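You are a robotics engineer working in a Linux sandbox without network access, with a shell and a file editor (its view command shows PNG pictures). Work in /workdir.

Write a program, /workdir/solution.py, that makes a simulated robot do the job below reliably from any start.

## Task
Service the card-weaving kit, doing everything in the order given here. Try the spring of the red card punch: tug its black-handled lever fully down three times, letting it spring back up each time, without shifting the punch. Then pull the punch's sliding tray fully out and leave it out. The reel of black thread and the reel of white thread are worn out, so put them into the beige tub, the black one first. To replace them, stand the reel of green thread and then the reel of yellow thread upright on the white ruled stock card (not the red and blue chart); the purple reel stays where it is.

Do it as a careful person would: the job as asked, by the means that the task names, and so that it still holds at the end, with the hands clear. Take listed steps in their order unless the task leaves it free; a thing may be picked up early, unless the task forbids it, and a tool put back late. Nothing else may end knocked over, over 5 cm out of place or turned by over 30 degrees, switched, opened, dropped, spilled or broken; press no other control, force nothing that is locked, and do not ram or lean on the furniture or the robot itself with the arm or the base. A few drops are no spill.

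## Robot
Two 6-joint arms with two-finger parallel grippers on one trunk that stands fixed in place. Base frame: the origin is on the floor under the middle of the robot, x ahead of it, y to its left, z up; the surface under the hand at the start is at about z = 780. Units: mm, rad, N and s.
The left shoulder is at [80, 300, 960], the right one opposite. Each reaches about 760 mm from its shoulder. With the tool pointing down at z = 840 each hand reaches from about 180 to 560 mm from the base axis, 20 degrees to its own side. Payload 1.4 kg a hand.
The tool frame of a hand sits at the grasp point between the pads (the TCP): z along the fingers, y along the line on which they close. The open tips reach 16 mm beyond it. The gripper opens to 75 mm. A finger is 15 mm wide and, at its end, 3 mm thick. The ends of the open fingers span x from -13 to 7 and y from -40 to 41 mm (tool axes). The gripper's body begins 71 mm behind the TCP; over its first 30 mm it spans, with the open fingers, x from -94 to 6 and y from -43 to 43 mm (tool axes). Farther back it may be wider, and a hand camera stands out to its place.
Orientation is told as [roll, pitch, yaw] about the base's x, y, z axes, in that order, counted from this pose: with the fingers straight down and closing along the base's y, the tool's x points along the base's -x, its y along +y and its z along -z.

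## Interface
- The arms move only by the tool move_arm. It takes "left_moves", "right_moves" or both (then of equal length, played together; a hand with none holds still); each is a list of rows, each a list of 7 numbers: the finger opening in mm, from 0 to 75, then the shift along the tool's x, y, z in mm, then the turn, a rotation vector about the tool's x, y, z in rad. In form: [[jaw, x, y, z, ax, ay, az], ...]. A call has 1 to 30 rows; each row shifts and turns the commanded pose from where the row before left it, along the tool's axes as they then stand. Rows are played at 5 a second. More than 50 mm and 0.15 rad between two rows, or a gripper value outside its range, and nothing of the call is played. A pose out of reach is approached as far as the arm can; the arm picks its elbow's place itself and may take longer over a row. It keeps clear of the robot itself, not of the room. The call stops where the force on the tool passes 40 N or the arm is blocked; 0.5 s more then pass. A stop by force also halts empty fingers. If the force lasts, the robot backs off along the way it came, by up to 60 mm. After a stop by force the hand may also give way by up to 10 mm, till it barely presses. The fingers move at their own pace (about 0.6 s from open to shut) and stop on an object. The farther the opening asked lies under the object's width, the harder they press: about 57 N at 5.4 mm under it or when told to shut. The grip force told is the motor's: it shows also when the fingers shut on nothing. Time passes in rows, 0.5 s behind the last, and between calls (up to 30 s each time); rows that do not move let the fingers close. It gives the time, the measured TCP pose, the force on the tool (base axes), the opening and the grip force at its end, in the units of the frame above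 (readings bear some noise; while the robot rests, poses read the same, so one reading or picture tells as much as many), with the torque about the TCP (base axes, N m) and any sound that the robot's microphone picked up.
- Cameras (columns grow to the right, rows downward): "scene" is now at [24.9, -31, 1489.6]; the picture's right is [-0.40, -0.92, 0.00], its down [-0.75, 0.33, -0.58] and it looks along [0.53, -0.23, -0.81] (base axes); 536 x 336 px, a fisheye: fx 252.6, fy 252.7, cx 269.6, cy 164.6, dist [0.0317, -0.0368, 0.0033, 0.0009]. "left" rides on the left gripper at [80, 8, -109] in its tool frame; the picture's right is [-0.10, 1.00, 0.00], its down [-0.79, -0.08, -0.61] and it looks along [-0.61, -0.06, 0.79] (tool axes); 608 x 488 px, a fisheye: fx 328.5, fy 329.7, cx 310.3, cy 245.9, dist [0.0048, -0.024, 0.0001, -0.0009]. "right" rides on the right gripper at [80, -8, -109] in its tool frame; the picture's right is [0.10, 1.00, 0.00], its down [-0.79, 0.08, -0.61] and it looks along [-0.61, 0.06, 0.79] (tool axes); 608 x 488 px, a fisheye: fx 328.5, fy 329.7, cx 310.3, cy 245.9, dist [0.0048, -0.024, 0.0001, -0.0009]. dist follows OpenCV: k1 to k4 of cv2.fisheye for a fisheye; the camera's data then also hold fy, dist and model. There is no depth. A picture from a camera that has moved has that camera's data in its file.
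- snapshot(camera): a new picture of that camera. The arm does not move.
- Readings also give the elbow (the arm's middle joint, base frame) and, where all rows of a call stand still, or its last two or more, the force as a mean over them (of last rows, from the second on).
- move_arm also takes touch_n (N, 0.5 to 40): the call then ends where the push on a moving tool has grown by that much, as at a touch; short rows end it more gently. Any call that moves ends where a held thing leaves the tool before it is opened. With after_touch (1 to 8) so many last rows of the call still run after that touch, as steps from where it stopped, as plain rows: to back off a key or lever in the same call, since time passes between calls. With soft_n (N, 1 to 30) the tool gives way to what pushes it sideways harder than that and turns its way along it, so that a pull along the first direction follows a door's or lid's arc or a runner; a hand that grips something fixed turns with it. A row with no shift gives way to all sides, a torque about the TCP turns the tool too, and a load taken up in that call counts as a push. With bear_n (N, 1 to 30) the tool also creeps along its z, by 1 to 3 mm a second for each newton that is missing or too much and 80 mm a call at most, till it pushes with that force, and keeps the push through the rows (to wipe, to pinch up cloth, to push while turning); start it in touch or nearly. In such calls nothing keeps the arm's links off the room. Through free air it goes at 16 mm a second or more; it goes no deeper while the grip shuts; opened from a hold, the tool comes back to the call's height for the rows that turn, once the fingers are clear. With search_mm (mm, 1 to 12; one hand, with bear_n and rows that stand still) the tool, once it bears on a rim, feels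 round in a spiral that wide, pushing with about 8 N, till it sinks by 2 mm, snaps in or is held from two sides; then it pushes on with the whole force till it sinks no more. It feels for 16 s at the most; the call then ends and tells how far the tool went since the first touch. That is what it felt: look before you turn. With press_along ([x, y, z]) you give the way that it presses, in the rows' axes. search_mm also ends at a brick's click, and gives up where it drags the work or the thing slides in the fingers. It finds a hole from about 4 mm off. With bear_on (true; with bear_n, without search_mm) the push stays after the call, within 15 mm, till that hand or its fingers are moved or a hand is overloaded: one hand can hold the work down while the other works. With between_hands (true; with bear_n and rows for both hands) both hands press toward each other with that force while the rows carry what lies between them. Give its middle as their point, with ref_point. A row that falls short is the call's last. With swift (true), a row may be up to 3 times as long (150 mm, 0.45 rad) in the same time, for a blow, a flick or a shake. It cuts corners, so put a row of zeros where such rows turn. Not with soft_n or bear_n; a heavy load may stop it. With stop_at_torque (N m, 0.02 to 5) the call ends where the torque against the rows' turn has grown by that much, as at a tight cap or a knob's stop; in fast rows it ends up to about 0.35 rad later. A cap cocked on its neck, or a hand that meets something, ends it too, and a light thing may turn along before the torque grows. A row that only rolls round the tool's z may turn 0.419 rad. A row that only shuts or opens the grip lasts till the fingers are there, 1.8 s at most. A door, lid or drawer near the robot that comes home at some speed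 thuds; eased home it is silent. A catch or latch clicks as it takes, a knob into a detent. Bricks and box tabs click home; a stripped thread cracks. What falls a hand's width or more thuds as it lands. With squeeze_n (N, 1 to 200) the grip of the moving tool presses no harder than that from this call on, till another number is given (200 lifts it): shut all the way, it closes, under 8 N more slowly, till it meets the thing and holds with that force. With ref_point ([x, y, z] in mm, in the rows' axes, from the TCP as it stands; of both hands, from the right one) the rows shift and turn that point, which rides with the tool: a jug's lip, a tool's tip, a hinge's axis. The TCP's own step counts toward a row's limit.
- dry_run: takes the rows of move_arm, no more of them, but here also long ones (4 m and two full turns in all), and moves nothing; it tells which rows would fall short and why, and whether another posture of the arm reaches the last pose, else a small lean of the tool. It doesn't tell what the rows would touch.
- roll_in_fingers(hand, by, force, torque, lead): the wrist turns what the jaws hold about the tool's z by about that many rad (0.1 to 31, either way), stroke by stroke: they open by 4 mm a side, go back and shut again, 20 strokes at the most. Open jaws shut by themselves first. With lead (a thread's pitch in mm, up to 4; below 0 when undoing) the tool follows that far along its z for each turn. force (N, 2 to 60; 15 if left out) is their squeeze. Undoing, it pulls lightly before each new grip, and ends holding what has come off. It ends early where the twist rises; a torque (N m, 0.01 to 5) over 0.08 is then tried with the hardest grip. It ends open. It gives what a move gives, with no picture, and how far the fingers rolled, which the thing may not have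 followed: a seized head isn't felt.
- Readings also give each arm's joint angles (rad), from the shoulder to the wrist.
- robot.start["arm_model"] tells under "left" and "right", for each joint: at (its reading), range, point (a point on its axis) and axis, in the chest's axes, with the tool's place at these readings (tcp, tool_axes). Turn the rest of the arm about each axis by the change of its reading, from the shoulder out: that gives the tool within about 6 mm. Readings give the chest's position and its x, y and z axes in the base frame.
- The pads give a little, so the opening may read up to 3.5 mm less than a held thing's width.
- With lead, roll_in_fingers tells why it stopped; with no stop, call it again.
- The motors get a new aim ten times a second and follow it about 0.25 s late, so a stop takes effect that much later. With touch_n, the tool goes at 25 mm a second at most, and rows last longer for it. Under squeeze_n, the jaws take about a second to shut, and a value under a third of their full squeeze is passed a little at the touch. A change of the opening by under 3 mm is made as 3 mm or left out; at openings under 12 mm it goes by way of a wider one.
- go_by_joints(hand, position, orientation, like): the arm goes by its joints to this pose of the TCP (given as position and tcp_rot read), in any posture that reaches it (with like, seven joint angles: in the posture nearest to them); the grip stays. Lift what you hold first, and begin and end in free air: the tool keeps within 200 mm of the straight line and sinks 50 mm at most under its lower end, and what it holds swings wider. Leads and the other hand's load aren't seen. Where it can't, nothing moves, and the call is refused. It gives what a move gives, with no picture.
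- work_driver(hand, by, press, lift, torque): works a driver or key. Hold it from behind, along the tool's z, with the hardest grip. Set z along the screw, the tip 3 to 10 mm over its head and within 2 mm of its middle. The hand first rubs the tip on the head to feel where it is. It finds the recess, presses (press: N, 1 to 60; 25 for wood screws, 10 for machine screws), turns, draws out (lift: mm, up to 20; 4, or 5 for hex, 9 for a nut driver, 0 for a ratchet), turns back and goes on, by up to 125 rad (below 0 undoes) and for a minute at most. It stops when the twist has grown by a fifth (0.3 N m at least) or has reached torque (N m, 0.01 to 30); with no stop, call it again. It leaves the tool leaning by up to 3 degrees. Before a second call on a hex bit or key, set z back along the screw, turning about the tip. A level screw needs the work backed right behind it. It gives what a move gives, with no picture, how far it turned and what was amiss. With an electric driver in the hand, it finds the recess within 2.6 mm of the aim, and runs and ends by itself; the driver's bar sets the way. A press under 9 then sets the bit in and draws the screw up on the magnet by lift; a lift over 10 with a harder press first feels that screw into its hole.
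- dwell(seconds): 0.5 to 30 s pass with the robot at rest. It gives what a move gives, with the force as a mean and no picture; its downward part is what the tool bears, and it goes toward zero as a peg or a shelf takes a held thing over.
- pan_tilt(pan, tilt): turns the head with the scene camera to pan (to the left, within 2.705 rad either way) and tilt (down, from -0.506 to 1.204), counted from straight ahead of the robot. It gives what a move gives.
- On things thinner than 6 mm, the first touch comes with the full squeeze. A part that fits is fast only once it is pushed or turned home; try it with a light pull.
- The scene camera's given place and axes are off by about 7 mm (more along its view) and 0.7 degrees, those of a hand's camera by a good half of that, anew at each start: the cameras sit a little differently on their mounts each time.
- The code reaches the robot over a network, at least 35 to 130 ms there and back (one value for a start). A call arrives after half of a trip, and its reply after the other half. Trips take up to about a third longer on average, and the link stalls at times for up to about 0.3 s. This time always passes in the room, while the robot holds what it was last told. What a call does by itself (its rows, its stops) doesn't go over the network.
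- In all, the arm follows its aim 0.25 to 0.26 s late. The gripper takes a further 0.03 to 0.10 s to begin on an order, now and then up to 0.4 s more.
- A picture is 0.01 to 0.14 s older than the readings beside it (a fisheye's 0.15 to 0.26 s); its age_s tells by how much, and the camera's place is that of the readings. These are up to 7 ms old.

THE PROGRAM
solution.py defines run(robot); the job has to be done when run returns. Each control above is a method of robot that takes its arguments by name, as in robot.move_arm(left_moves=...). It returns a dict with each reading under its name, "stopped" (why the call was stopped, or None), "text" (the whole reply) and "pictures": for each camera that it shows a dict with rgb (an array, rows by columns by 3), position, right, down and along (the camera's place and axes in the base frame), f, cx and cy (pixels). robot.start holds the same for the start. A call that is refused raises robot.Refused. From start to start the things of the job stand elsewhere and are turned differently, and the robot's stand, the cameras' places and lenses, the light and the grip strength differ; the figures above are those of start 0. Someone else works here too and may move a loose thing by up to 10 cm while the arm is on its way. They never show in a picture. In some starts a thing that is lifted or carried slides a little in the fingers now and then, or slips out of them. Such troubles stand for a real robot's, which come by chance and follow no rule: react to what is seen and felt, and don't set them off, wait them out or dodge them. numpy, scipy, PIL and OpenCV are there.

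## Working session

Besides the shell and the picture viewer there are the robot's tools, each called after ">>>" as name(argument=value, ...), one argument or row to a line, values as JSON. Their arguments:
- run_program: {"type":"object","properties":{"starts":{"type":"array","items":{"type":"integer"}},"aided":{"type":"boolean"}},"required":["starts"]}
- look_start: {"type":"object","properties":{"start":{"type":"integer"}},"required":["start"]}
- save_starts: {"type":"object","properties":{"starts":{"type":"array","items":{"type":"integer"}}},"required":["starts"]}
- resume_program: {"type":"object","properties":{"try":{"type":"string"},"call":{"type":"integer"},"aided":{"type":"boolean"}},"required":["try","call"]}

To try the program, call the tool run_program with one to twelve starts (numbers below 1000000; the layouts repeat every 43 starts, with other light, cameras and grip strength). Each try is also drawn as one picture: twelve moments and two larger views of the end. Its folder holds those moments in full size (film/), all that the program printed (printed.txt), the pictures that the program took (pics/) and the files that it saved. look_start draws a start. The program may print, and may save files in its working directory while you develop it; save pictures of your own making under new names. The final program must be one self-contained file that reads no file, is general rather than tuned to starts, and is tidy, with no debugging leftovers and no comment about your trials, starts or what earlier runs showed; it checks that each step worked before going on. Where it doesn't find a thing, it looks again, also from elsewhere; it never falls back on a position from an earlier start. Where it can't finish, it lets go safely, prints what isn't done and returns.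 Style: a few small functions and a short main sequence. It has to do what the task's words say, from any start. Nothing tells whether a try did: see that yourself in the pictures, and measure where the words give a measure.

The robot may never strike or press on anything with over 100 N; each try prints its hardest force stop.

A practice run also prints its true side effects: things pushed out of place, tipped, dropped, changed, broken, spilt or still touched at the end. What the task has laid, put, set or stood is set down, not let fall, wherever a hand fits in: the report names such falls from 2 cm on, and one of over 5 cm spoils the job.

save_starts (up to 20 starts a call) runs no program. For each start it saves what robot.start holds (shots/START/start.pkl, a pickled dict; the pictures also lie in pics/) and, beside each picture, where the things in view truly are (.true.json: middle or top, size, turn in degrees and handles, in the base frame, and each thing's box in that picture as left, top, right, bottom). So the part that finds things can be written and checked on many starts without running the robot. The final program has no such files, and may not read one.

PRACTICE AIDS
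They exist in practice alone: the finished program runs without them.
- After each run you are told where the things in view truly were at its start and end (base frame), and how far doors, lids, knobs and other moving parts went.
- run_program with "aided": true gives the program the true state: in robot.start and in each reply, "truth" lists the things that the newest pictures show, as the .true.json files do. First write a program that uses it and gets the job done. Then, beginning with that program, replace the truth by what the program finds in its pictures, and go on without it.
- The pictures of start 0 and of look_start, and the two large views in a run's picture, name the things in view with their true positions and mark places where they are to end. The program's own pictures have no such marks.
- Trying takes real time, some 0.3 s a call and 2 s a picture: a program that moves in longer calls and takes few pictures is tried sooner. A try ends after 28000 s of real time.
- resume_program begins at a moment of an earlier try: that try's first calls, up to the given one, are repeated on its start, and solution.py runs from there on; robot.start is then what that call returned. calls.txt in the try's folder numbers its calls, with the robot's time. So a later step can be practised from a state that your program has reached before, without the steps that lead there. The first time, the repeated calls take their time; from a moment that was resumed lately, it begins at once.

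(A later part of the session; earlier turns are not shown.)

```bash
cd /workdir; wc -l src/*.py; cat src/g_job.py
```

```text
   71 src/a_geometry.py
  102 src/b_shapes.py
  142 src/c_camera.py
  208 src/d_hand.py
  141 src/e_find.py
  334 src/f_bench.py
  338 src/g_job.py
 1336 total


# ---------------------------------------------------------------- the punch

STROKE = rad(3)  # by which the lever is turned at a time
LEVER_JAW, TRAY_JAW = 66, 52
TRAY_PULL = 8.0  # well short of what would drag the punch


def plan_lever(bench):
    """The way to the handle (3 poses) and down its arc.

    One finger goes over the handle and one under it, like a wrench, since the wrist is too soft for a sideways pull.
    """
    roll, swing, slope = rad(grid([-90, 90], np.arange(-40, 41, 5), np.arange(0, 17, 2))).T
    share = np.linspace(0, 1, 4)
    holds = attitude(swing[:, None], np.pi / 2 + np.outer(slope, 1 - share)) @ about(Z, roll[:, None])
    arcs = bench.things["lever"] @ about(Y, -LEVER_TRAVEL * share) @ rigid(shift=-HANDLE * X) @ holds @ rigid(shift=3 * X)
    paths = np.concatenate([arcs[:, :1] @ rigid(shift=np.outer([-84, -56, -28], Z)), arcs], 1)
    costs = 5 * np.abs(swing) + 15 * slope
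    _, hand, index = bench.choose(bench.hands, paths, costs, LEVER_JAW, without(bench.things, "lever"))
    return hand, paths[index], LEVER_JAW


def lever_angle(bench, hand):
    """How far down the lever is, going by the hand that holds it."""
    x, _, z = place(np.linalg.inv(bench.things["lever"]) @ hand.tool())
    return np.arctan2(-z, -x)


def pull_down(bench, hand, count):
    """Turn the gripped lever till more force takes it no farther, then yield to its spring."""
    rest, force, thrust, way = bench.things["lever"], 2.5, 3.0, []
    while len(way) < 18 and hand.width() > 12:
        way.append(hand.q)
        angle = lever_angle(bench, hand)
        if angle > LEVER_TRAVEL - rad(1.5):
            bench.tugs = count
        lever = rest @ about(Y, -angle)
        inward, _, up = lever[:3, :3].T
        lacking = hand.haul(rest @ about(Y, -STROKE) @ np.linalg.inv(rest) @ hand.tool(), thrust * inward - force * up, -up,
                            place(np.linalg.inv(hand.tool()) @ lever @ rigid(shift=-385 * X)))
        if bench.tugs == count and lever_angle(bench, hand) < angle + STROKE / 3:
            break
        force = min(force + 0.65 + np.clip(lacking, -1, 0.6), 11)
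        thrust = np.clip(thrust + 0.5 * hand.told("wrist_force") @ inward, -5, 12)  # so as not to drag the punch
    hand.glide(way[min(4, len(way) - 1):][::-1], 10)


def tug_lever(bench, count):
    """Grip the handle, pull it fully down and let it spring back."""
    if bench.tugs >= count:
        return
    hand, path = bench.approach("lever", lambda: plan_lever(bench))
    try:
        if not hand.follow(path[1:4], 3) or not 14 < hand.grip(0, 70) < 28:
            raise Failed("the lever's handle was missed")
        pull_down(bench, hand, count)
    finally:
        hand.grip(OPEN)
        hand.steer(path[0])
    if bench.tugs < count:
        raise Failed("the lever did not go fully down")


def see_lever_up(bench):
    """The look before each tug shows that the lever is up; this is the look after the last."""
    bench.approach("lever", lambda: plan_lever(bench))


def plan_tray(bench):
    """The way to the tab (4 poses), out along the runner, and up (1 pose)."""
    tab, left = bench.things["tray"], TRAY_TRAVEL - bench.pulled
    first, last, swing, roll, hurry, height = grid(rad(np.arange(25, 62, 3)), rad(np.arange(10, 50, 5)),
                                                   rad([-10, 0, 10]), rad([-15, 0, 15]), [1, 1.5], [0, 3, 6]).T
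    share = np.linspace(0, 1, 7)
    tilts = first[:, None] + (last - first)[:, None] * np.minimum(hurry[:, None] * share, 1)
    pulls = (tab @ rigid(shift=np.outer(height, Z))[:, None] @ rigid(shift=np.outer(-left * share, X))
             @ attitude(swing[:, None], tilts) @ about(Z, roll[:, None]) @ rigid(shift=(2, 0, -6)))
    paths = np.concatenate([way_in(pulls[:, 0], 42, 0.6)[:, :-1], pulls, way_in(pulls[:, -1], 45, 0)[:, :1]], 1)
    costs = 6 * np.abs(first - last) + 2 * np.abs(first - 0.7) + 30 * np.abs(swing) + 20 * np.abs(roll) + hurry + height / 4
    _, hand, index = bench.choose(bench.hands, paths, costs, TRAY_JAW, without(bench.things, "tray"), room=15)
    return hand, paths[index], TRAY_JAW


def draw_out(hand, runner, out):
    """Take the gripped tray along the runner's poses and on, till a firm pull takes it no farther."""
    force = 2.5
    for pose in runner:
        force = min(force + np.clip(hand.haul(pose, force * out, out), 0, 1.5), TRAY_PULL)
    for _ in range(8):
        force, beyond = min(force + 1.5, TRAY_PULL), place(hand.tool() - runner[-1]) @ out
        if beyond > 25 or hand.width() < 26:
            break
        hand.haul(rigid(shift=(beyond + 5) * out) @ runner[-1], force * out, out)
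        if force == TRAY_PULL and place(hand.tool() - runner[-1]) @ out < beyond + 0.7:
            break
    hand.haul(hand.tool(), 0 * out, out)


def tray_is_out(bench):
    """Look from above how far out the tray is."""
    bench.inspect("tray")
    punch = bench.things["punch"]
    slides = punch @ rigid(shift=TAB - grid(np.arange(TRAY_TRAVEL + 1), np.arange(-3, 4), [0]))
    tab, score = best("tray", bench.views[-1:], slides)
    if score >= GUESS:
        bench.slide_tray(place(slides[0] - tab) @ punch[:3, 0])
    return score >= GUESS and bench.pulled > TRAY_TRAVEL - 5


def pull_tray(bench):
    """Pinch the tray's tab, draw it to its stop and see that it stays there."""
    if tray_is_out(bench):
        return
    hand, path = bench.approach("tray", lambda: plan_tray(bench))
    if not hand.follow(path[1:4], 2) or not 26 < hand.grip(0, 15) < 44:
        raise Failed("the tray's tab was missed")
    bench.slide_tray(TRAY_TRAVEL)
    draw_out(hand, path[4:-1], -bench.things["punch"][:3, 0])
    hand.grip(TRAY_JAW)
    hand.steer(path[-1])
    if not tray_is_out(bench):
        raise Failed("the tray is not fully out")


# ---------------------------------------------------------------- the reels

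PICK_JAW, RELEASE_JAW = 46, {"tub": 36, "card": 46}


def standing_error(bench, hand, axes):
    """The least lean at which a hand can set a reel on the card, for each of its axes in the tool's frame."""
    yaw, tilt = grid(YAWS, rad(np.arange(-45, 51, 5))).T
    poses = rigid(shift=place(bench.things["card"]) + 50 * Z) @ attitude(yaw, tilt)
    ups = poses[hand.solve(poses)[1], 2, :3]
    return np.arccos(np.abs(axes @ ups.T).max(1, initial=0).clip(0, 1))


def plan_pick(bench, name, goal):
    """The way to a reel, for a hand and in a hold that can take it to its goal."""
    reel = bench.things[name]
    axis = reel[:3, 2] * np.copysign(1, reel[2, 2])
    yaw, tilt, lean = grid(YAWS, rad(np.arange(0 if upright(reel) else -45, 56, 5)), rad(np.arange(-24, 25, 8))).T
    turns = attitude(yaw, tilt, lean)
    askew = np.abs(np.arcsin(turns[:, :3, 1] @ axis))
    fair = askew < (0.43 if upright(reel) else 0.15)
    turns, costs = turns[fair], (4 * np.abs(tilt - 0.25) + 6 * np.abs(lean) + 25 * askew)[fair]
    which, along, slant = grid(np.arange(len(turns)), [4, 9, 13] if upright(reel) else [-7, 0, 7], [0, 0.4]).T
    which = which.astype(int)
    goals = rigid(shift=place(reel) + np.outer(along, axis)) @ turns[which] @ rigid(shift=(2, 0, -9))
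    costs = costs[which] + np.abs(along - 9 * upright(reel) * (goal == "tub")) / 3 + 2 * slant
    paths, loads, options = way_in(goals, 52, slant), np.linalg.inv(goals) @ reel, []
    things = {**without(bench.things, name), "gripped": reel}
    for hand in bench.hands:
        if goal == "card":
            extra = 400 * standing_error(bench, hand, axis @ turns[:, :3, :3])[which] ** 2
        else:
            extra = max(0, length((place(bench.things["tub"]) - hand.points[0])[:2]) - 600)
        with contextlib.suppress(Failed):
            options.append(bench.choose([hand], paths, costs + extra, PICK_JAW, things, loads=loads))
    if not options:
        raise Failed(f"no way to grip the {name} reel")
    _, hand, index = min(options, key=lambda option: option[0])
    return hand, paths[index], PICK_JAW


def on_card(bench, hand):
    """Tool axes that hold the reel upright and spots that leave room for a second, each with their costs."""
    up = -hand.load[:3, 2] * np.copysign(1, hand.load[2, 2])
    yaw, off = grid(YAWS, rad(np.arange(-20, 21, 5))).T
    spots = grid([-38, -30, -15, 0, 15, 30, 38], [-12, 0, 12], [0])
    return (attitude(yaw, np.arctan2(-up[0], -up[2]) + off, np.arcsin(up[1])), 400 * off ** 2,
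            carry(bench.things["card"], spots), np.abs(np.abs(spots[:, 0]) - 30) / 5 + np.abs(spots[:, 1]) / 4)


def in_tub(bench, hand):
    """Tool axes, and spots as low in the tub as the hand may get and to one side, each with their costs."""
    middle = place(bench.things["tub"])
    yaw, tilt, lean = rad(grid(np.arange(-45, 46, 15), np.arange(10, 56, 5), [-16, -8, 0, 8, 16])).T
    spots = np.vstack([ring(radius, z, count) for radius, count in ((27, 16), (14, 6)) for z in range(2, 39, 4)])
    spots = spots[spots[:, 0] > -15]
    return (attitude(hand.heading(middle) + yaw, tilt, lean), 4 * np.abs(tilt - 0.25) + 4 * np.abs(lean),
            carry(rigid(hand.heading(middle) * Z, middle), spots), (spots[:, 2] / 5) ** 2 - np.minimum(np.abs(spots[:, 1]), 19))


def plan_put(bench, hand, goal):
    """The way to set the held reel down on the card or in the tub."""
    turns, turn_costs, spots, spot_costs = (on_card if goal == "card" else in_tub)(bench, hand)
    spots[:, 2] += bench.floor(spots) - TABLE
    feet = place(turns @ hand.load)
    feet[:, 2] = carry(turns @ hand.load, REEL_BALLS[:, :3])[..., 2].min(1)
    goals = (rigid(shift=spots[:, None] - feet) @ turns).reshape(-1, 4, 4)
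    paths = way_in(goals, 52, 0.1) if goal == "card" else way_in(goals, 115, 0.05, 0.1, 7)
    things = {"binned" if name in bench.binned else name: pose for name, pose in bench.things.items()}
    _, _, index = bench.choose([hand], paths, np.add.outer(spot_costs, turn_costs).ravel(), RELEASE_JAW[goal], things,
                               room=10, loads=np.broadcast_to(hand.load, goals.shape))
    return hand, paths[index], hand.jaw


def pick(bench, name, goal):
    """Grip a reel and lift it. Returns the hand."""
    hand, path = bench.approach(name, lambda: plan_pick(bench, name, goal))
    if not hand.follow(path[1:], 1.6) or not 20 < hand.grip(0, 20) < 36:
        raise Failed(f"the {name} reel was missed")
    hand.held, hand.load, hand.way_back = name, np.linalg.inv(hand.tool()) @ bench.things.pop(name), path
    hand.load[1, 3] = 0  # the fingers have centred it
    for pose in path[-2::-1]:
        hand.steer(pose)
    bench.look(hand)
    hand.check_load()
    return hand


def let_go(bench, hand, jaw):
    bench.things[hand.held], hand.held, hand.load = hand.tool() @ hand.load, None, None
    hand.grip(jaw)


def set_down(bench, hand, path, jaw, feel):
    """Bring the held reel down a path, feel for the ground if asked, let go and back off."""
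    hand.follow(path[1:], 2)
    for _ in range(4 * feel):
        if hand.borne() < TOUCH - 1:
            hand.steer(rigid(shift=-3 * Z) @ hand.tool())
    hand.check_load()
    if hand.tool()[2, 3] > path[-1, 2, 3] + 10:
        bench.things["snag"] = rigid(shift=place(hand.tool() @ hand.load) - 2 * REEL_HALF * Z)
        raise Failed(f"the {hand.held} reel met something on its way down")
    let_go(bench, hand, jaw)
    for pose in path[-2::-1]:
        if pose[2, 3] > hand.tool()[2, 3] + 5:
            hand.steer(pose)
    hand.grip(OPEN)


def put(bench, hand, goal):
    name = hand.held
    try:
        hand, path = bench.approach(goal, lambda: plan_put(bench, hand, goal))
    finally:
        bench.things.pop("snag", None)
    set_down(bench, hand, path, RELEASE_JAW[goal], feel=goal == "card")
    if goal == "tub":
        bench.binned.add(name)


def arrived(bench, name, goal):
    """Look whether a reel is in the tub, or stands wholly on the card."""
    bench.inspect(goal)
    if not (name in bench.binned and bench.within("tub", place(bench.things[name]))):
        bench.binned.discard(name)
        bench.inspect(name)
    reel = bench.things[name]
    if goal == "tub":
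        return bench.within("tub", place(reel))
    x, y, _ = np.abs(place(np.linalg.inv(bench.things["card"]) @ reel))
    return upright(reel) and x < 63.5 - REEL_RADIUS and y < 38 - REEL_RADIUS


def move_reel(bench, name, goal):
    """Take a reel to its goal, unless it is there, and see that it has arrived."""
    hand = bench.working
    if not (hand and hand.held):
        if arrived(bench, name, goal):
            return
        hand = pick(bench, name, goal)
    put(bench, hand, goal)
    if not arrived(bench, name, goal):
        raise Failed(f"the {name} reel is not where it was put")


# ---------------------------------------------------------------- the job

def recover(bench):
    """After a mishap, free the working hand; a reel that it still holds stays in it."""
    hand = bench.working
    if hand is None:
        return
    hand.reading = bench.robot.dwell(seconds=1.5)
    hand.settle()
    if hand.held and hand.width() < 18:
        name = hand.held
        let_go(bench, hand, PICK_JAW)
        below = place(bench.things[name])
        bench.things[name] = rigid(shift=[*below[:2], bench.floor(below) + REEL_HALF])
    elif not hand.held:
        hand.grip(max(hand.jaw, hand.width() + 16))
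    bench.withdraw(hand)


def retry(bench, step, *arguments):
    for left in range(5)[::-1]:
        try:
            return step(bench, *arguments)
        except (Failed, bench.robot.Refused) as trouble:
            print(trouble)
            with contextlib.suppress(Failed, bench.robot.Refused):
                recover(bench)
            if not left:
                raise


def clear_hands(bench):
    """Take a reel that is still held back to where it came from, and draw the hand away."""
    hand = bench.working
    if hand and hand.held:
        bench.travel(hand, hand.way_back[0], 25)
        set_down(bench, hand, hand.way_back, PICK_JAW, feel=True)
    if hand:
        bench.park(hand)


STEPS = [
    ("the first tug at the lever", tug_lever, 1),
    ("the second tug", tug_lever, 2),
    ("the third tug", tug_lever, 3),
    ("seeing the lever spring back", see_lever_up),
    ("pulling the tray out", pull_tray),
    ("the black reel into the tub", move_reel, "black", "tub"),
    ("the white reel into the tub", move_reel, "white", "tub"),
    ("the green reel onto the card", move_reel, "green", "card"),
    ("the yellow reel onto the card", move_reel, "yellow", "card"),
    ("seeing that the green reel still stands there", move_reel, "green", "card"),
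]


def run(robot):
    bench, left = Bench(robot), list(STEPS)
    try:
        bench.explore()
        while left:
            retry(bench, *left[0][1:])
            left.pop(0)
    except (Failed, robot.Refused) as trouble:
        print(f"Stopped: {trouble}. Not done: {', '.join(step[0] for step in left)}.")
    with contextlib.suppress(Failed, robot.Refused):
        retry(bench, clear_hands)
```

```bash
cd /workdir; cat src/f_bench.py; cat dev/build.sh; cat tmp/lever.py; cat dev/lev.sh dev/last.sh
```

```text
# ---------------------------------------------------------------- the bench: what is where, and how to get there

GUESS, FOUND, LIKELY, SURE = 0.4, 0.55, 0.6, 0.65  # scores of a fit
LEVEL = X + Y
LYING = about(Z, np.arange(12) * np.pi / 12) @ about(Y, np.pi / 2)
# For the search of each thing: the grid's step and the turns that look different.
SEARCHES = {"punch": (16, np.arange(40) * np.pi / 20), "card": (12, np.arange(12) * np.pi / 12),
            "dish": (6, [0]), "tub": (10, [0]), **dict.fromkeys(REELS, (4, [0]))}
# Views that calibrate a hand: heading in the sweep, tilt, yaw, lean (degrees), reach and height over the table.
SURVEY = [(-32, 8, 10, 0, 330, 200), (-24, 32, 30, -12, 520, 190), (-12, 12, -35, 14, 390, 170),
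          (0, 0, 50, 0, 280, 170), (2, 34, -10, 0, 540, 180), (14, 14, 30, -16, 400, 200),
          (24, 30, -35, 12, 490, 200), (32, 6, -15, 0, 330, 190)]
YAWS = rad(np.arange(0, 360, 10))


def upright(reel):
    return abs(reel[2, 2]) > 0.97


def whole(name):
    return "punch" if name in ("lever", "tray") else name


def way_in(goals, rise, slant, pitch=0.0, steps=4):
    """Paths (n, steps, 4, 4) that come down by rise to goal poses, from slant back and tilted further by pitch.

    They begin a little nearer to the robot, since the arm reaches less far higher up.
    """
    share, back, away = np.linspace(1, 0, steps)[:, None], np.cross(Z, goals[:, :3, 1]), place(goals) * LEVEL
    shift = share[..., None] * rise * (Z + np.reshape(slant, (-1, 1)) * back - 0.1 * away / length(away)[:, None])
    return (rigid(shift=shift) @ goals @ about(Y, -share * pitch)).swapaxes(0, 1)


class Bench:
    """Both hands, their views so far, and the poses of the things."""

    def __init__(self, robot):
        self.robot, self.things, self.views, self.ties = robot, {}, [], []
        self.hands = [Hand(robot, side) for side in ("right", "left")]
        self.working, self.tugs, self.pulled, self.binned = None, 0, 0.0, set()

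    def within(self, name, points):
        """Whether points lie over the inside of the tub or the dish."""
        if name not in self.things:
            return np.zeros(np.shape(points)[:-1], bool)
        return length((points - place(self.things[name]))[..., :2]) < {"tub": 55, "dish": 42}[name]

    def floor(self, points):
        return TABLE + 4 * (self.within("tub", points) | self.within("dish", points))

    def note(self, name, pose):
        self.things[name] = pose
        if name == "punch":
            self.things.update(lever=pose @ lever_frame(0), tray=pose @ rigid(shift=TAB - self.pulled * X))

    def slide_tray(self, pulled):
        self.pulled = pulled
        self.note("punch", self.things["punch"])

    def vacant(self, name, spots):
        """The spots that no other thing of the same kind takes up."""
        kind, room = (REELS, 24) if name in REELS else (("tub", "dish", "card"), 70)
        for other in without(self.things, name).keys() & kind:
            spots = spots[length((spots - place(self.things[other]))[:, :2]) > room]
        return spots

    def search(self, name, views, middle=None, lying=False):
        """Look for a thing in views, around a point or anywhere in reach."""
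        step, turns = SEARCHES[name]
        if middle is None:
            spots = grid(np.arange(-200, 950, step), np.arange(-1100, 1100, step), [TABLE])
            reach = np.min([length((spots - hand.points[0])[:, :2]) for hand in self.hands], 0)
            spots = spots[(reach > 200) & (reach < 780)]
        else:
            spots = grid(*(np.arange(m - 130, m + 130, step) for m in middle[:2]), [TABLE])
        if name in REELS:
            spots[:, 2] = self.floor(spots) + (REEL_RADIUS if lying else REEL_HALF)
        turns = LYING if lying else about(Z, np.array(turns))
        poses = (rigid(shift=self.vacant(name, spots))[:, None] @ turns).reshape(-1, 4, 4)
        return fit(name, views, poses, 0.08 * Z * (len(turns) > 1), step / 2 * LEVEL)

    def obstacles(self, name, view):
        """A view with what the other things, and a reel in the hand, hide of a thing."""
        things = without(self.things, whole(name))
        if view.hand.held:
            things[view.hand.held] = view.hand.tool(view.q) @ view.hand.load
        return view.behind(things)

    def update(self, name, view, doubt=0.0):
        """Find a known thing again, at its place or else around it. Returns whether it was found.

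        doubt: by how much a new place must fit better than the old one to be believed.
        """
        old, views = self.things[name], [self.obstacles(name, view)]
        turns = name in ("punch", "card") or name in REELS and not upright(old)
        pattern = "known " + name if "known " + name in PATTERNS and not doubt else name
        if name in SEARCHES:
            pose, score = fit(pattern, views, old[None], 0.03 * Z * turns, 4 * LEVEL, loyalty=0.004)
        else:
            across = Z if name == "lever" else Y
            pose, score = best(name, views, old @ rigid(shift=np.outer(np.arange(-10, 10, 0.5), across)))
        if score < SURE and name in SEARCHES:
            elsewhere = self.search(name, views, place(old))
            pose, score = elsewhere if elsewhere[1] > max(SURE, score + 0.15) else (pose, score)
        if score >= max(FOUND, best(pattern, views, old[None])[1]) + doubt:
            self.note(name, pose)
        return score >= FOUND

    def look_in_tub(self, name, view):
        """See where a reel that is in the tub has come to rest."""
        spots = carry(self.things["tub"], grid(*[np.arange(-39, 40, 3)] * 2, [4]))
        spots = rigid(shift=self.vacant(name, spots[length((spots - place(self.things["tub"]))[:, :2]) < 39]))
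        views, found = [self.obstacles(name, view)], []
        for turns, height in ((np.eye(4)[None], REEL_HALF), (LYING, REEL_RADIUS)):
            poses = (spots[:, None] @ rigid(shift=height * Z) @ turns).reshape(-1, 4, 4)
            found.append(fit("known " + name, views, poses, 0.08 * Z, 1.5 * LEVEL))
        pose, score = max(found, key=lambda each: each[1])
        if score >= FOUND:
            self.note(name, pose)
        return score >= FOUND

    def sight(self, name, eyes, point):
        """Clearance of the lines of sight from camera places to a point of a thing."""
        line = rigid(shift=point + np.linspace(0.1, 0.9, 15)[:, None, None] * (eyes - point)).reshape(-1, 4, 4)
        return gaps(without(self.things, name), line, np.zeros((1, 4)))[1:].min(0, initial=99).reshape(15, -1).min(0)

    def look(self, hand):
        """Take a view and tie it to the earlier ones by the table's grain."""
        view = hand.view()
        view.find_grain()
        for other in sorted(self.views, key=lambda v: length(place(v.pose) - place(view.pose)))[:6]:
            shared = shared_grain(view, other)
            if shared:
                self.ties.append((view, other, *shared))
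        self.views.append(view)
        if hand.tips is not None:
            calibrate(hand, self.views, self.ties)
        view.find_tones(300)
        return view

    def in_plain_view(self, name, view):
        point, eye = place(self.things[name]) + 20 * Z, place(view.pose)
        return (np.isfinite(view.read(view.tones, point[None, None])).all() and length(point - eye) < 400
                and (name == "punch" or self.sight(name, eye[None], point)[0] > 8))

    def refresh(self, hand, wanted):
        """Look, and bring the things in plain view up to date. Returns whether the wanted one is among them."""
        view, found, before = self.look(hand), False, dict(self.things)
        hand.check_load()
        for name in [name for name in (*SEARCHES, "lever", "tray") if name in self.things]:
            if name == wanted:
                found = self.update(name, view)
            elif name in self.binned:
                if wanted == "tub":
                    self.look_in_tub(name, view)
            elif name in SEARCHES and self.in_plain_view(name, view):
                self.update(name, view, doubt=0.1)
        shift = place(self.things[wanted] - before[wanted])
        for name, old in before.items():  # a small shift is the hand's own error, which holds for the neighbours too
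            if self.things[name] is old and length(shift) < 8 and length(place(old - before[wanted])) < 70:
                self.things[name] = rigid(shift=shift) @ old
        return found

    def choose(self, hands, paths, costs, jaw, things, room=12.0, loads=None):
        """Cost, hand and index of the cheapest path of tool poses (n, steps, 4, 4), given reach and clearance.

        loads: the pose in the tool's frame of the reel that is carried along each path.
        """
        least, balls, goals = (np.inf, None, None), hand_balls(jaw), paths[:, -1]
        for hand in hands:
            swing = np.abs(wrap(bearing(goals[:, :3, 1]) - np.pi / 2 - hand.heading(place(goals))))
            own = np.where(swing < 2.3, costs + 2 * swing + length(place(goals) - hand.points[0]) / 200, np.inf)
            for batch in np.array_split(np.argsort(own), len(own) // 400 + 1):
                worst = np.zeros((len(batch), 2))
                for step in range(paths.shape[1])[::-1]:
                    batch, worst = (each[own[batch] + worst.sum(1) < least[0]] for each in (batch, worst))
                    if not len(batch):
                        break
                    q, reached = hand.solve(paths[batch, step])
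                    batch, worst, q = batch[reached], worst[reached], q[reached]
                    cost = crowding(gaps(things, paths[batch, step], balls), room)
                    if loads is not None:
                        clear = gaps(without(things, "gripped"), paths[batch, step] @ loads[batch], REEL_BALLS)
                        cost += crowding(clear[1:] + 2, 9)
                    worst = np.maximum(worst, np.c_[cost, hand.strain(q)])
                total = own[batch] + worst.sum(1)
                if (total < least[0]).any():
                    least = total.min(), hand, batch[total.argmin()]
        if least[1] is None:
            raise Failed("no clear way within reach")
        return least

    def travel(self, hand, pose, pace=40.0):
        """Go to a tool pose by the joints, in an arch as high as the things on the way ask."""
        if self.working not in (None, hand):
            self.park(self.working)
        self.working = hand
        hand.settle()
        along = np.linspace(0, 1, 25)[:, None]
        line = hand.aim + along * (hand.solve(pose[None])[0][0] - hand.aim)
        arches = grid([0], -np.arange(0, 0.7, 0.06), [0, 0.25], [0], [0], [0])
        ways = np.clip(line + arches[:, None] * np.sin(np.pi * along) ** 0.5, *hand.limits.T)
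        poses, points = hand.tool(ways.reshape(-1, 6)), place(hand.tool(line))
        lack = np.zeros(len(ways))
        for things, wanted in ((self.things, 28), ({}, 100 if hand.load is None else 25)):
            room = hand.room(things, poses).reshape(len(ways), -1)
            wanted = np.minimum(wanted, np.minimum(room[0, 0] + 0.3 * length(points - points[0]),
                                                   room[0, -1] + 0.3 * length(points - points[-1])))
            lack += np.maximum(wanted - 2 - room, 0).max(1) * (1 if things else 0.1)
        hand.glide(ways[lack.argmin(), 1:], pace)

    def around(self, hand, heading, reach, height):
        """A pose in the arm's own polar terms."""
        return rigid(heading * Z, [*hand.points[0, :2], TABLE + height]) @ rigid(shift=reach * X)

    def park(self, hand):
        self.working = None
        self.travel(hand, self.around(hand, rad(25) * np.sign(hand.points[0, 1]), 250, 210) @ attitude(0, rad(5)))
        self.working = None

    def survey(self, hand):
        """Sweep the table with a hand's camera, and calibrate the hand on those views."""
        punch, outward, views = self.things["punch"], np.sign(hand.points[0, 1]), []
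        middle = outward * np.clip(outward * (hand.heading(place(punch)) + bearing(punch[:3, 0])) / 2, -0.35, 1.0)
        for heading, tilt, yaw, lean, reach, height in SURVEY:
            pose = self.around(hand, middle + rad(heading), reach, height) @ attitude(rad(yaw), rad(tilt), rad(lean))
            while hand.room(self.things, pose[None])[0] < 55:
                pose = rigid(shift=10 * Z - 10 * about(Z, middle + rad(heading))[:3, 0]) @ pose
            self.travel(hand, pose)
            views.append(self.look(hand))
        hand.tips = np.array([find_fingertip(views, uv) for uv in views[0].pixels(FINGERTIPS, hand.lens())])
        calibrate(hand, self.views, self.ties)

    def view_point(self, hands, name, point, side):
        """Bring a hand's camera to where it sees a point, from the side asked if it can. Returns the hand."""
        yaw, tilt, distance = grid(YAWS, rad(np.arange(0, 56, 5)), [155, 210]).T
        poses = rigid(shift=point) @ attitude(yaw, tilt) @ rigid(shift=np.outer(distance, (0.1, 0, -1)))
        hidden = np.maximum(15 - self.sight(name, place(poses @ hands[0].lens()), point), 0)
        nearest = min(hands, key=lambda hand: length(point - hand.points[0]))
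        costs = 8 * np.abs(tilt - 0.2) + 8 * np.abs(wrap(yaw - nearest.heading(point) - side)) + distance / 50 + 2 * hidden
        _, hand, index = self.choose(hands, poses[:, None], costs, OPEN, self.things, room=50)
        self.travel(hand, poses[index])
        return hand

    def inspect(self, name, hands=None):
        """Look at a thing afresh; if it is not about its old place, from other sides and then all over."""
        part, name, hands, first = name, whole(name), hands or self.hands, len(self.views)
        for side in (0, 0.8, -0.8):
            hand = self.view_point(hands, part, place(self.things[part]) + 15 * Z, side)
            if self.refresh(hand, name) or side and self.locate(name, self.views[first:], place(self.things[name])):
                return
        self.hunt(name, hands, first)

    def locate(self, name, views, middle=None, least=LIKELY):
        """Search for a thing in several views; a reel may lie or lean. Returns whether it was found."""
        found = [self.search(name, views, middle)]
        if name in REELS and found[0][1] < SURE:
            pose, _ = self.search(name, views, middle, lying=True)
            found.append(fit(name, views, pose[None], 0.2, 3))
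        pose, score = max(found, key=lambda each: each[1])
        if score >= least:
            self.note(name, pose)
        return score >= least

    def hunt(self, name, hands, first):
        """Sweep all that the hands reach for a thing; a reel that was lost may be in the tub."""
        if name in REELS and name in self.things:
            self.inspect("tub", hands)
            if self.look_in_tub(name, self.views[-1]):
                return
        for hand in hands:
            for heading in rad(np.array([45, 20, -5, -30, -55, -80])) * -np.sign(hand.points[0, 1]):
                for reach in (420, 600):
                    with contextlib.suppress(Failed):
                        self.view_point([hand], name, place(self.around(hand, heading, reach, 40)), 0)
                    self.look(hand)
                if self.locate(name, self.views[-4:]):
                    return
        if not self.locate(name, self.views[first:], least=FOUND):
            raise Failed(f"the {name} {'reel ' * (name in REELS)}is nowhere to be seen")

    def glance(self, pan):
        """A view from the head."""
        self.robot.pan_tilt(pan=pan, tilt=0.9)
        self.robot.dwell(seconds=0.5)
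        view = View(self.robot.snapshot(camera="scene")["pictures"]["scene"])
        view.find_tones(900)
        return view

    def explore(self):
        """Find the punch from the head, then calibrate both hands and find everything with them."""
        for hand in self.hands:
            hand.glide(hand.solve((rigid(shift=[-30, 0, 70]) @ hand.tool())[None])[0])
            self.park(hand)
        views = [self.glance(pan) for pan in (0, -0.7)]
        if not (self.locate("punch", views)
                or self.locate("punch", views + [self.glance(pan) for pan in (-1.4, 0.7, 1.4)], least=GUESS)):
            raise Failed("the punch is nowhere to be seen")
        for hand in self.hands:
            self.survey(hand)
        self.hands = [hand for hand in self.hands if sum(tie[0].hand is hand for tie in self.ties) >= 6]
        if not self.hands:
            raise Failed("the table's grain is too faint to steer by")
        for name in SEARCHES:
            middle = place(self.things[name]) if name in self.things else None
            if not self.locate(name, self.views, middle) and name != "purple":
                self.hunt(name, self.hands, 0)

    def approach(self, name, plan):
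        """Hover at the start of a planned path till a look shows nothing moved. Returns the hand and the path."""
        for _ in range(5):
            hand, path, jaw = plan()
            before = dict(self.things)
            self.travel(hand, path[0], 25 if hand.held else 40)
            if not hand.held:
                hand.grip(jaw)
            hand.steer(path[0], 5)
            if not self.refresh(hand, name):
                self.inspect(whole(name), [hand] if hand.held else None)
            elif all(length(place(self.things[key] - before[key])) < 8 for key in before):
                return hand, self.things[name] @ np.linalg.inv(before[name]) @ path
        raise Failed(f"could not get over the {name}")

    def withdraw(self, hand):
        """Back a hand out of wherever it is, by the clearest way up."""
        rise = 120 if self.within("tub", place(hand.tool())) else 50
        slant, pitch = grid([0, 0.15, 0.3, 0.6, 1.5], [0, 0.2]).T
        ways = way_in(np.tile(hand.tool(), (len(slant), 1, 1)), rise, slant, pitch, 6)[:, -2::-1]
        poses = ways.reshape(-1, 4, 4)
        room = np.where(hand.solve(poses)[1], np.minimum(hand.room(self.things, poses), 15), -20)
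        for pose in ways[room.reshape(len(ways), -1).sum(1).argmax()]:
            hand.steer(pose)
#!/bin/sh
cd /workdir; cat src/*.py > solution.py; [ "$1" = clean ] || cat dev/spy.py $1 >> solution.py; python3 -c "import ast;ast.parse(open('/workdir/solution.py').read())"
_S['marks']=1
def ang(h): return [x['now'] for x in h.reading.get('truth',()) if 'lever' in x['name'] or 'tray' in x['name']]
def _h(r,t,h,p,f,d,*a):
    s,u=between(h.nominal(h.q),h.nominal(h.aim))
    L(f"      HAUL f{f@d:.1f} lack{r:.1f} lag{length(s):.0f} est{np.degrees(lever_angle(_S['bench'],h)):.1f} {ang(h)} w{h.width()}")
_patch(Hand,'haul',_h)
_patch(globals(),'best',lambda r,t,name,v,p: L(f"   best {name} {r[1]:.2f} {place(np.linalg.inv(_S['bench'].things[name])@r[0])}") if name in ('lever','tray') and len(p)>1 else 0)
#!/bin/sh
# lever and tray summary of runs
for f in "$@"; do echo "$f"; python3 - "$f" <<'P'
import sys,re
t=open(sys.argv[1]+'/log.txt').read().split('\n'); hs=[]
for l in t:
    if 'HAUL' in l: hs.append(l.split('HAUL ')[1]); continue
    if hs and 'haul' not in l: print('  ',len(hs),'|',hs[0],'|',' | '.join(hs[-3:] if 'w3' in hs[-1] else hs[-2:])); hs=[]
    if 'best' in l or 'plan_lever' in l or 'plan_tray' in l: print(re.sub(r'\[[ \d.-]*\] (?=y)','',l)[:110])
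    if 'STOP' in l or 'MOVED' in l: print(re.sub(r'\[.*?w\d','',l,count=1)[:200])
P
done
#!/bin/sh
# compact log of the newest run, continuation lines joined
cat $(ls -d /workdir/runs/${1:-*} | tail -1)/log.txt | grep -v "File\|\^" | sed 's/_run>//; s/tug_lever>//; s/ T\[.*//' | awk '/^      /{sub(/^ +/," "); printf "%s",$0; next}{printf "\n%s",$0}' | tr -s ' ' | cut -c1-230
```

```bash
cd /workdir; cat src/a_geometry.py src/b_shapes.py src/c_camera.py
```

```text
"""Service the card-weaving kit: try the punch, pull its tray, bin two reels and stand two new ones.

The hands calibrate themselves on the grain of the table, find things by fitting their known
shapes to the pictures, and choose every pose by its reach and its clearance. Units: mm, rad, N.
"""
import contextlib
import copy
import itertools

import cv2
import numpy as np
from scipy.spatial.transform import Rotation

TABLE = 780.0
X, Y, Z = np.eye(3)
rad = np.radians


class Failed(Exception):
    """A step that could not be done."""


# ---------------------------------------------------------------- geometry

def rigid(turn=(0, 0, 0), shift=(0, 0, 0)):
    """Poses (..., 4, 4) from rotation vectors and shifts."""
    turn, shift = np.broadcast_arrays(np.asarray(turn, float), np.asarray(shift, float))
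    pose = np.zeros(turn.shape[:-1] + (4, 4))
    pose[..., :3, :3] = Rotation.from_rotvec(np.array(turn.reshape(-1, 3))).as_matrix().reshape(turn.shape + (3,))
    pose[..., :3, 3], pose[..., 3, 3] = shift, 1
    return pose


def about(axis, angle):
    return rigid(np.multiply.outer(angle, axis))


def carry(pose, points):
    """Points (n, 3) of a pose's frame in its parent frame."""
    return points @ pose[..., :3, :3].swapaxes(-1, -2) + pose[..., None, :3, 3]


def place(pose):
    return pose[..., :3, 3]


def between(a, b):
    """Shift and turn from pose a to pose b, in a's axes."""
    step = np.linalg.inv(a) @ b
    return place(step), Rotation.from_matrix(step[..., :3, :3]).as_rotvec()


def length(v):
    return np.sqrt(np.einsum("...i,...i", v, v))


def bearing(v):
    return np.arctan2(v[..., 1], v[..., 0])


def wrap(angle):
    return (angle + np.pi) % (2 * np.pi) - np.pi


def grid(*axes):
    return np.stack(np.meshgrid(*axes, indexing="ij"), -1).reshape(-1, len(axes)).astype(float)


def attitude(yaw, tilt, lean=0.0):
    """Tool axes: fingers down, tilted towards the heading yaw, then leant sideways."""
    return about(Z, yaw) @ about(X, lean) @ about(Y, np.pi - np.asarray(tilt))


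# ---------------------------------------------------------------- solid shapes

LEVER_PIVOT, LEVER_UP, HANDLE = (120, 0, 83), rad(40.4), 160.0
LEVER_TRAVEL = rad(29.3)  # with the tray in
TAB, TRAY_TRAVEL = np.array([-25.0, 0, 33]), 120.0
REELS = ("black", "white", "green", "yellow", "purple")
REEL_RADIUS, REEL_HALF = 14.0, 21.5


def lever_frame(pulled):
    """The lever in the punch's frame, its handle along -x."""
    return rigid(shift=LEVER_PIVOT) @ about(Y, LEVER_UP - np.asarray(pulled))


def outside(excess):
    return length(np.maximum(excess, 0)) + np.minimum(excess.max(-1), 0)


def box_gap(p, middle, half):
    return outside(np.abs(p - middle) - half)


def wall_gap(p, foot, rim, height):
    """Distance to the wall of a round vessel."""
    v, wall = np.stack([length(p[..., :2]) - foot, p[..., 2]], -1), np.array([rim - foot, height])
    return length(v - np.clip(v @ wall / (wall @ wall), 0, 1)[..., None] * wall) - 2


def reel_gap(p):
    return outside(np.stack([length(p[..., :2]) - REEL_RADIUS, np.abs(p[..., 2]) - REEL_HALF], -1))


SOLIDS = {
    "punch": lambda p: np.minimum.reduce([box_gap(p, (0, 0, 7.5), (150, 55, 7.5)),
                                          box_gap(p, (75, 0, 30), (75, 54, 30)),
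                                          box_gap(p, (116, 0, 77), (18, 16, 18))]),
    "lever": lambda p: box_gap(p, (-96, 0, 0), (96, 18, 9)),
    "tray": lambda p: np.minimum(box_gap(p, (0, 0, 0), (3, 17, 14)), box_gap(p, (70, 0, -12), (60, 43, 3))),
    "tub": lambda p: wall_gap(p, 49, 60.5, 94),
    "dish": lambda p: wall_gap(p, 32, 46.5, 32),
    **dict.fromkeys(("gripped", "binned"), lambda p: 2 * reel_gap(p)),  # these need only half the room
    **dict.fromkeys((*REELS, "snag"), reel_gap),
}


def gaps(things, poses, balls):
    """Distances (1 + things, n) from a body of balls (x, y, z, radius) at n poses to the table and each thing."""
    points = carry(poses, balls[:, :3]).astype(np.float32)
    found = [points[..., 2] - TABLE]
    for name in things.keys() & SOLIDS.keys():
        local = (points - np.float32(place(things[name]))) @ np.float32(things[name][:3, :3])
        near = length(local) < balls[:, 3] + (100 if name in REELS else 240)
        found.append(np.full(near.shape, 99, np.float32))
        found[-1][near] = SOLIDS[name](local[near])
    return (np.array(found) - np.float32(balls[:, 3])).min(-1)


def crowding(clear, room):
    """The cost of clearances (things, n) that are less than the room wanted."""
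    return np.where(clear > 0, (8 * np.maximum(1 - clear / room, 0)) ** 2, np.inf).sum(0)


def without(things, name):
    return {key: pose for key, pose in things.items() if key != name}


def hand_parts(jaw):
    """Points on the two fingers and the palm, in the tool's frame."""
    z, across, out = np.vstack([grid(np.arange(16, -72, -4), [0, 1], [0, 1]), grid(np.arange(16, -20, -5), [0.5], [0, 1])]).T
    back = np.interp(-z, [-16, 2, 44, 55, 71], [-5, -21, -50, -62, -94])
    thick = np.interp(-z, [-16, 10, 55], [2.5, 7, 23])
    finger = np.c_[6 + (back - 6) * across, jaw / 2 + thick * out, z]
    return finger, finger * [1, -1, 1], grid(np.linspace(-94, 6, 6), np.linspace(-45, 45, 5), [-69, -101])


def hand_balls(jaw):
    """The whole hand, with its camera, stalk and wrist, as balls in the tool's frame."""
    points = np.vstack(hand_parts(jaw))
    stalk = [(x, 0, -112, 7) for x in range(-10, 80, 10)] + [(84, 0, -113, 21)]
    wrist = [(-44, 0, z, 34) for z in range(-110, -250, -30)] + [(-95, 0, -185, 38)]
    return np.vstack([np.c_[points, np.zeros(len(points))], stalk, wrist])


def ring(radius, z, count=12):
    angle = np.arange(count) * 2 * np.pi / count
    return np.c_[radius * np.cos(angle), radius * np.sin(angle), np.full(count, z)]


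REEL_BALLS = np.c_[np.vstack([ring(REEL_RADIUS, z) for z in (-REEL_HALF, 0, REEL_HALF)]), np.zeros(36)]


def staves(foot, rim, height):
    """The wall of a round vessel, as flat pieces."""
    edges = np.stack([ring(foot, 0, 16), ring(rim, height, 16)], 1)
    return list(np.concatenate([edges, np.roll(edges, 1, 0)], 1))


# The corners of the convex pieces with which things block the view.
PIECES = {"tub": staves(50, 62, 95), "dish": staves(33, 47.5, 33), "punch": [grid([0, 150], [-54, 54], [0, 60])],
          **dict.fromkeys(REELS, [REEL_BALLS[:, :3]])}


# ---------------------------------------------------------------- pictures

# Ranges of log brightness, log red/green, log blue/green and log roughness, each counted from the table's.
COLOURS = {
    "smooth": [(-9, 9), (-9, 9), (-9, 9), (-9, -0.75)],
    "white": [(0.55, 3), (-0.22, -0.06), (0.04, 0.26)],
    "grey": [(-0.35, 3), (-0.22, -0.08), (0.06, 0.26)],
    "pale": [(-0.1, 3), (-0.22, 0.02), (-0.04, 0.26)],
    "beige": [(-0.25, 0.9), (-0.2, -0.06), (-0.08, 0.16)],
    "black": [(-4, -0.7), (-0.25, 0.3), (0.0, 0.35)],
    "dark": [(-4, -0.2), (-0.3, 0.3), (0.08, 0.4)],
    "red": [(-1, 0.8), (0.3, 0.8), (-0.1, 0.25)],
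    "green": [(-1.6, 0.6), (-1.2, -0.45), (-0.8, -0.15)],
    "yellow": [(-1, 1), (-0.15, 0.25), (-2.2, -0.8)],
    "purple": [(-1.3, 0.4), (0.12, 0.5), (0.5, 1.3)],
}


def blur(image, width):
    return cv2.GaussianBlur(image, (0, 0), width)


def camera_pose(picture):
    axes = np.transpose([picture["right"], picture["down"], picture["along"]])
    return rigid(Rotation.from_matrix(axes).as_rotvec(), picture["position"])


class View:
    """A picture with its fisheye lens and its camera's pose."""

    def __init__(self, picture):
        self.rgb, self.pose = np.ascontiguousarray(picture["rgb"]), camera_pose(picture)
        self.focal = np.array([picture["f"], picture.get("fy", picture["f"])], np.float32)
        self.centre = np.array([picture["cx"], picture["cy"]], np.float32)
        self.dist = [float(k) for k in picture.get("dist", (0, 0, 0, 0))]
        self.free, self.depth = np.ones(self.rgb.shape[:2], np.uint8), None

    def pixels(self, points, pose=None):
        """Where points show; far outside the picture if they lie beyond the lens's field."""
        pose = (self.pose if pose is None else pose).astype(np.float32)
        p = (np.asarray(points, np.float32) - place(pose)) @ pose[:3, :3]
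        off = np.hypot(p[..., 0], p[..., 1]) + 1e-6
        angle = np.arctan2(off, p[..., 2])
        (k1, k2, k3, k4), a = self.dist, angle * angle
        bent = np.where(angle < 1.0, angle * (1 + a * (k1 + a * (k2 + a * (k3 + a * k4)))), 9)
        return p[..., :2] * (bent / off)[..., None] * self.focal + self.centre

    def read(self, image, points):
        """An image's values at points (m, n, 3), NaN where they are out of sight."""
        return cv2.remap(image, self.pixels(points), None, cv2.INTER_LINEAR, borderValue=(np.nan,) * 4)

    def paint(self, image, points, value, margin):
        """Fill the outline of a convex body in an image."""
        uv = self.pixels(points)
        uv = uv[length(uv - self.centre) < 2 * self.focal[0]]
        if len(uv) > 2:
            hull = cv2.convexHull(np.round(uv).astype(np.int32))
            cv2.fillConvexPoly(image, hull, value)
            cv2.polylines(image, [hull], True, value, 2 * margin + 1)

    def behind(self, things):
        """A copy of the view that knows how far one can see past the given things."""
        view = copy.copy(self)
        view.depth = np.full(self.free.shape, 1e4, np.float32)
        pieces = [carry(pose, piece) for name, pose in things.items() for piece in PIECES.get(name, ())]
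        depths = [length(piece.mean(0) - place(self.pose)) for piece in pieces]
        for index in np.argsort(depths)[::-1]:
            self.paint(view.depth, pieces[index], depths[index] + 5, 1)
        return view

    def find_tones(self, reach):
        """Take the colours relative to the table's; reach is the distance up to which the view is trusted."""
        logs = np.log(self.rgb.astype(np.float32) + 6)
        grey = logs.mean(2)
        rough = np.log(blur(np.abs(blur(grey, 1.2) - blur(grey, 3)), 2.5) + 0.002)
        tones = np.dstack([grey, logs[..., 0] - logs[..., 1], logs[..., 2] - logs[..., 1], rough])
        tones[self.free == 0] = np.nan
        middle, steps = place(self.pose) + reach / 2 * self.pose[:3, 2], np.linspace(-reach, reach, 80)
        table = self.read(tones, grid(middle[0] + steps, middle[1] + steps, [TABLE])[None])[0]
        self.tones, self.range, self.matches = tones - np.nanmedian(table, 0), reach, {}

    def match(self, colour):
        """How well each pixel fits a colour, from 0 to 1."""
        if colour not in self.matches:
            low, high = np.float32(COLOURS[colour]).T
            tones, margins = self.tones[..., :len(low)], np.float32([0.25, 0.05, 0.07, 0.35])[:len(low)]
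            beyond = np.maximum(low - tones, tones - high) / margins
            self.matches[colour] = np.clip(1 - beyond.max(2), 0, 1)
        return self.matches[colour]

    def find_grain(self):
        """Features of the table's grain, found in a plan view: places, descriptors and camera rays."""
        middle = place(self.pose) + 150 * self.pose[:3, 2]
        steps = np.arange(-320.0, 320)
        plane = grid(middle[0] + steps, middle[1] + steps, [TABLE]).reshape(640, 640, 3)
        grey = np.log(self.rgb.mean(2, dtype=np.float32) + 8)
        seen = self.read(self.free.astype(np.float32), plane) == 1
        seen &= length(plane - place(self.pose)) < 2.8 * (self.pose[2, 3] - TABLE)
        plan = np.nan_to_num(self.read(grey, plane), nan=float(grey.mean()))
        plan = np.clip(128 + 400 * (plan - blur(plan, 12)), 0, 255).astype(np.uint8)
        sift = cv2.SIFT_create(1500, contrastThreshold=0.03, edgeThreshold=20, enable_precise_upscale=True)
        keys = sift.detect(plan, cv2.erode(seen.astype(np.uint8), np.ones((9, 9))))
        keys = [cv2.KeyPoint(*k.pt, k.size, 0, 0, k.octave) for k in {k.pt: k for k in keys}.values()]
        keys, self.marks = sift.compute(plan, keys)
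        self.spots = np.array([plane[0, 0] + (k.pt[1], k.pt[0], 0) for k in keys]).reshape(-1, 3)
        self.rays = (self.spots - place(self.pose)) @ self.pose[:3, :3]


def shared_grain(a, b):
    """Camera rays of up to 40 spots of the table that two views share."""
    if min(len(a.spots), len(b.spots)) < 20:
        return None
    near = (length(a.spots[:, None, :2] - b.spots[None, :, :2]) < 60).astype(np.uint8)
    found = cv2.BFMatcher().knnMatch(a.marks, b.marks, 2, mask=near)
    pairs = np.array([(m[0].queryIdx, m[0].trainIdx) for m in found
                      if len(m) == 2 and m[0].distance < 0.8 * m[1].distance])
    if len(pairs) < 25:
        return None
    _, fits = cv2.findHomography(a.spots[pairs[:, 0], :2], b.spots[pairs[:, 1], :2], cv2.RANSAC, 1.5)
    if fits is None or fits.sum() < 25:
        return None
    pairs = pairs[fits[:, 0] > 0]
    pairs = pairs[::len(pairs) // 40 + 1]
    return a.rays[pairs[:, 0]], b.rays[pairs[:, 1]]


def on_table(pose, rays):
    rays = rays @ pose[:3, :3].T
    return place(pose) + rays * (TABLE - pose[2, 3]) / rays[:, 2:]


def find_fingertip(views, expected):
    """The pixel of an open fingertip: the top of what stays dark in all the views."""
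    corner = np.round(expected).astype(int) - 25
    crops = [v.rgb[corner[1]:corner[1] + 60, corner[0]:corner[0] + 50].mean(2) for v in views]
    grey = cv2.resize(np.percentile(crops, 70, axis=0), None, fx=4, fy=4, interpolation=cv2.INTER_CUBIC)
    dark = grey < (np.percentile(grey, 4) + np.median(grey[:60])) / 2
    _, labels, stats, _ = cv2.connectedComponentsWithStats(dark.astype(np.uint8))
    rows, columns = np.nonzero(labels == 1 + stats[1:, cv2.CC_STAT_AREA].argmax())
    return corner + (np.array([columns[rows < rows.min() + 8].mean(), rows.min()]) + 0.5) / 4 - 0.5
```

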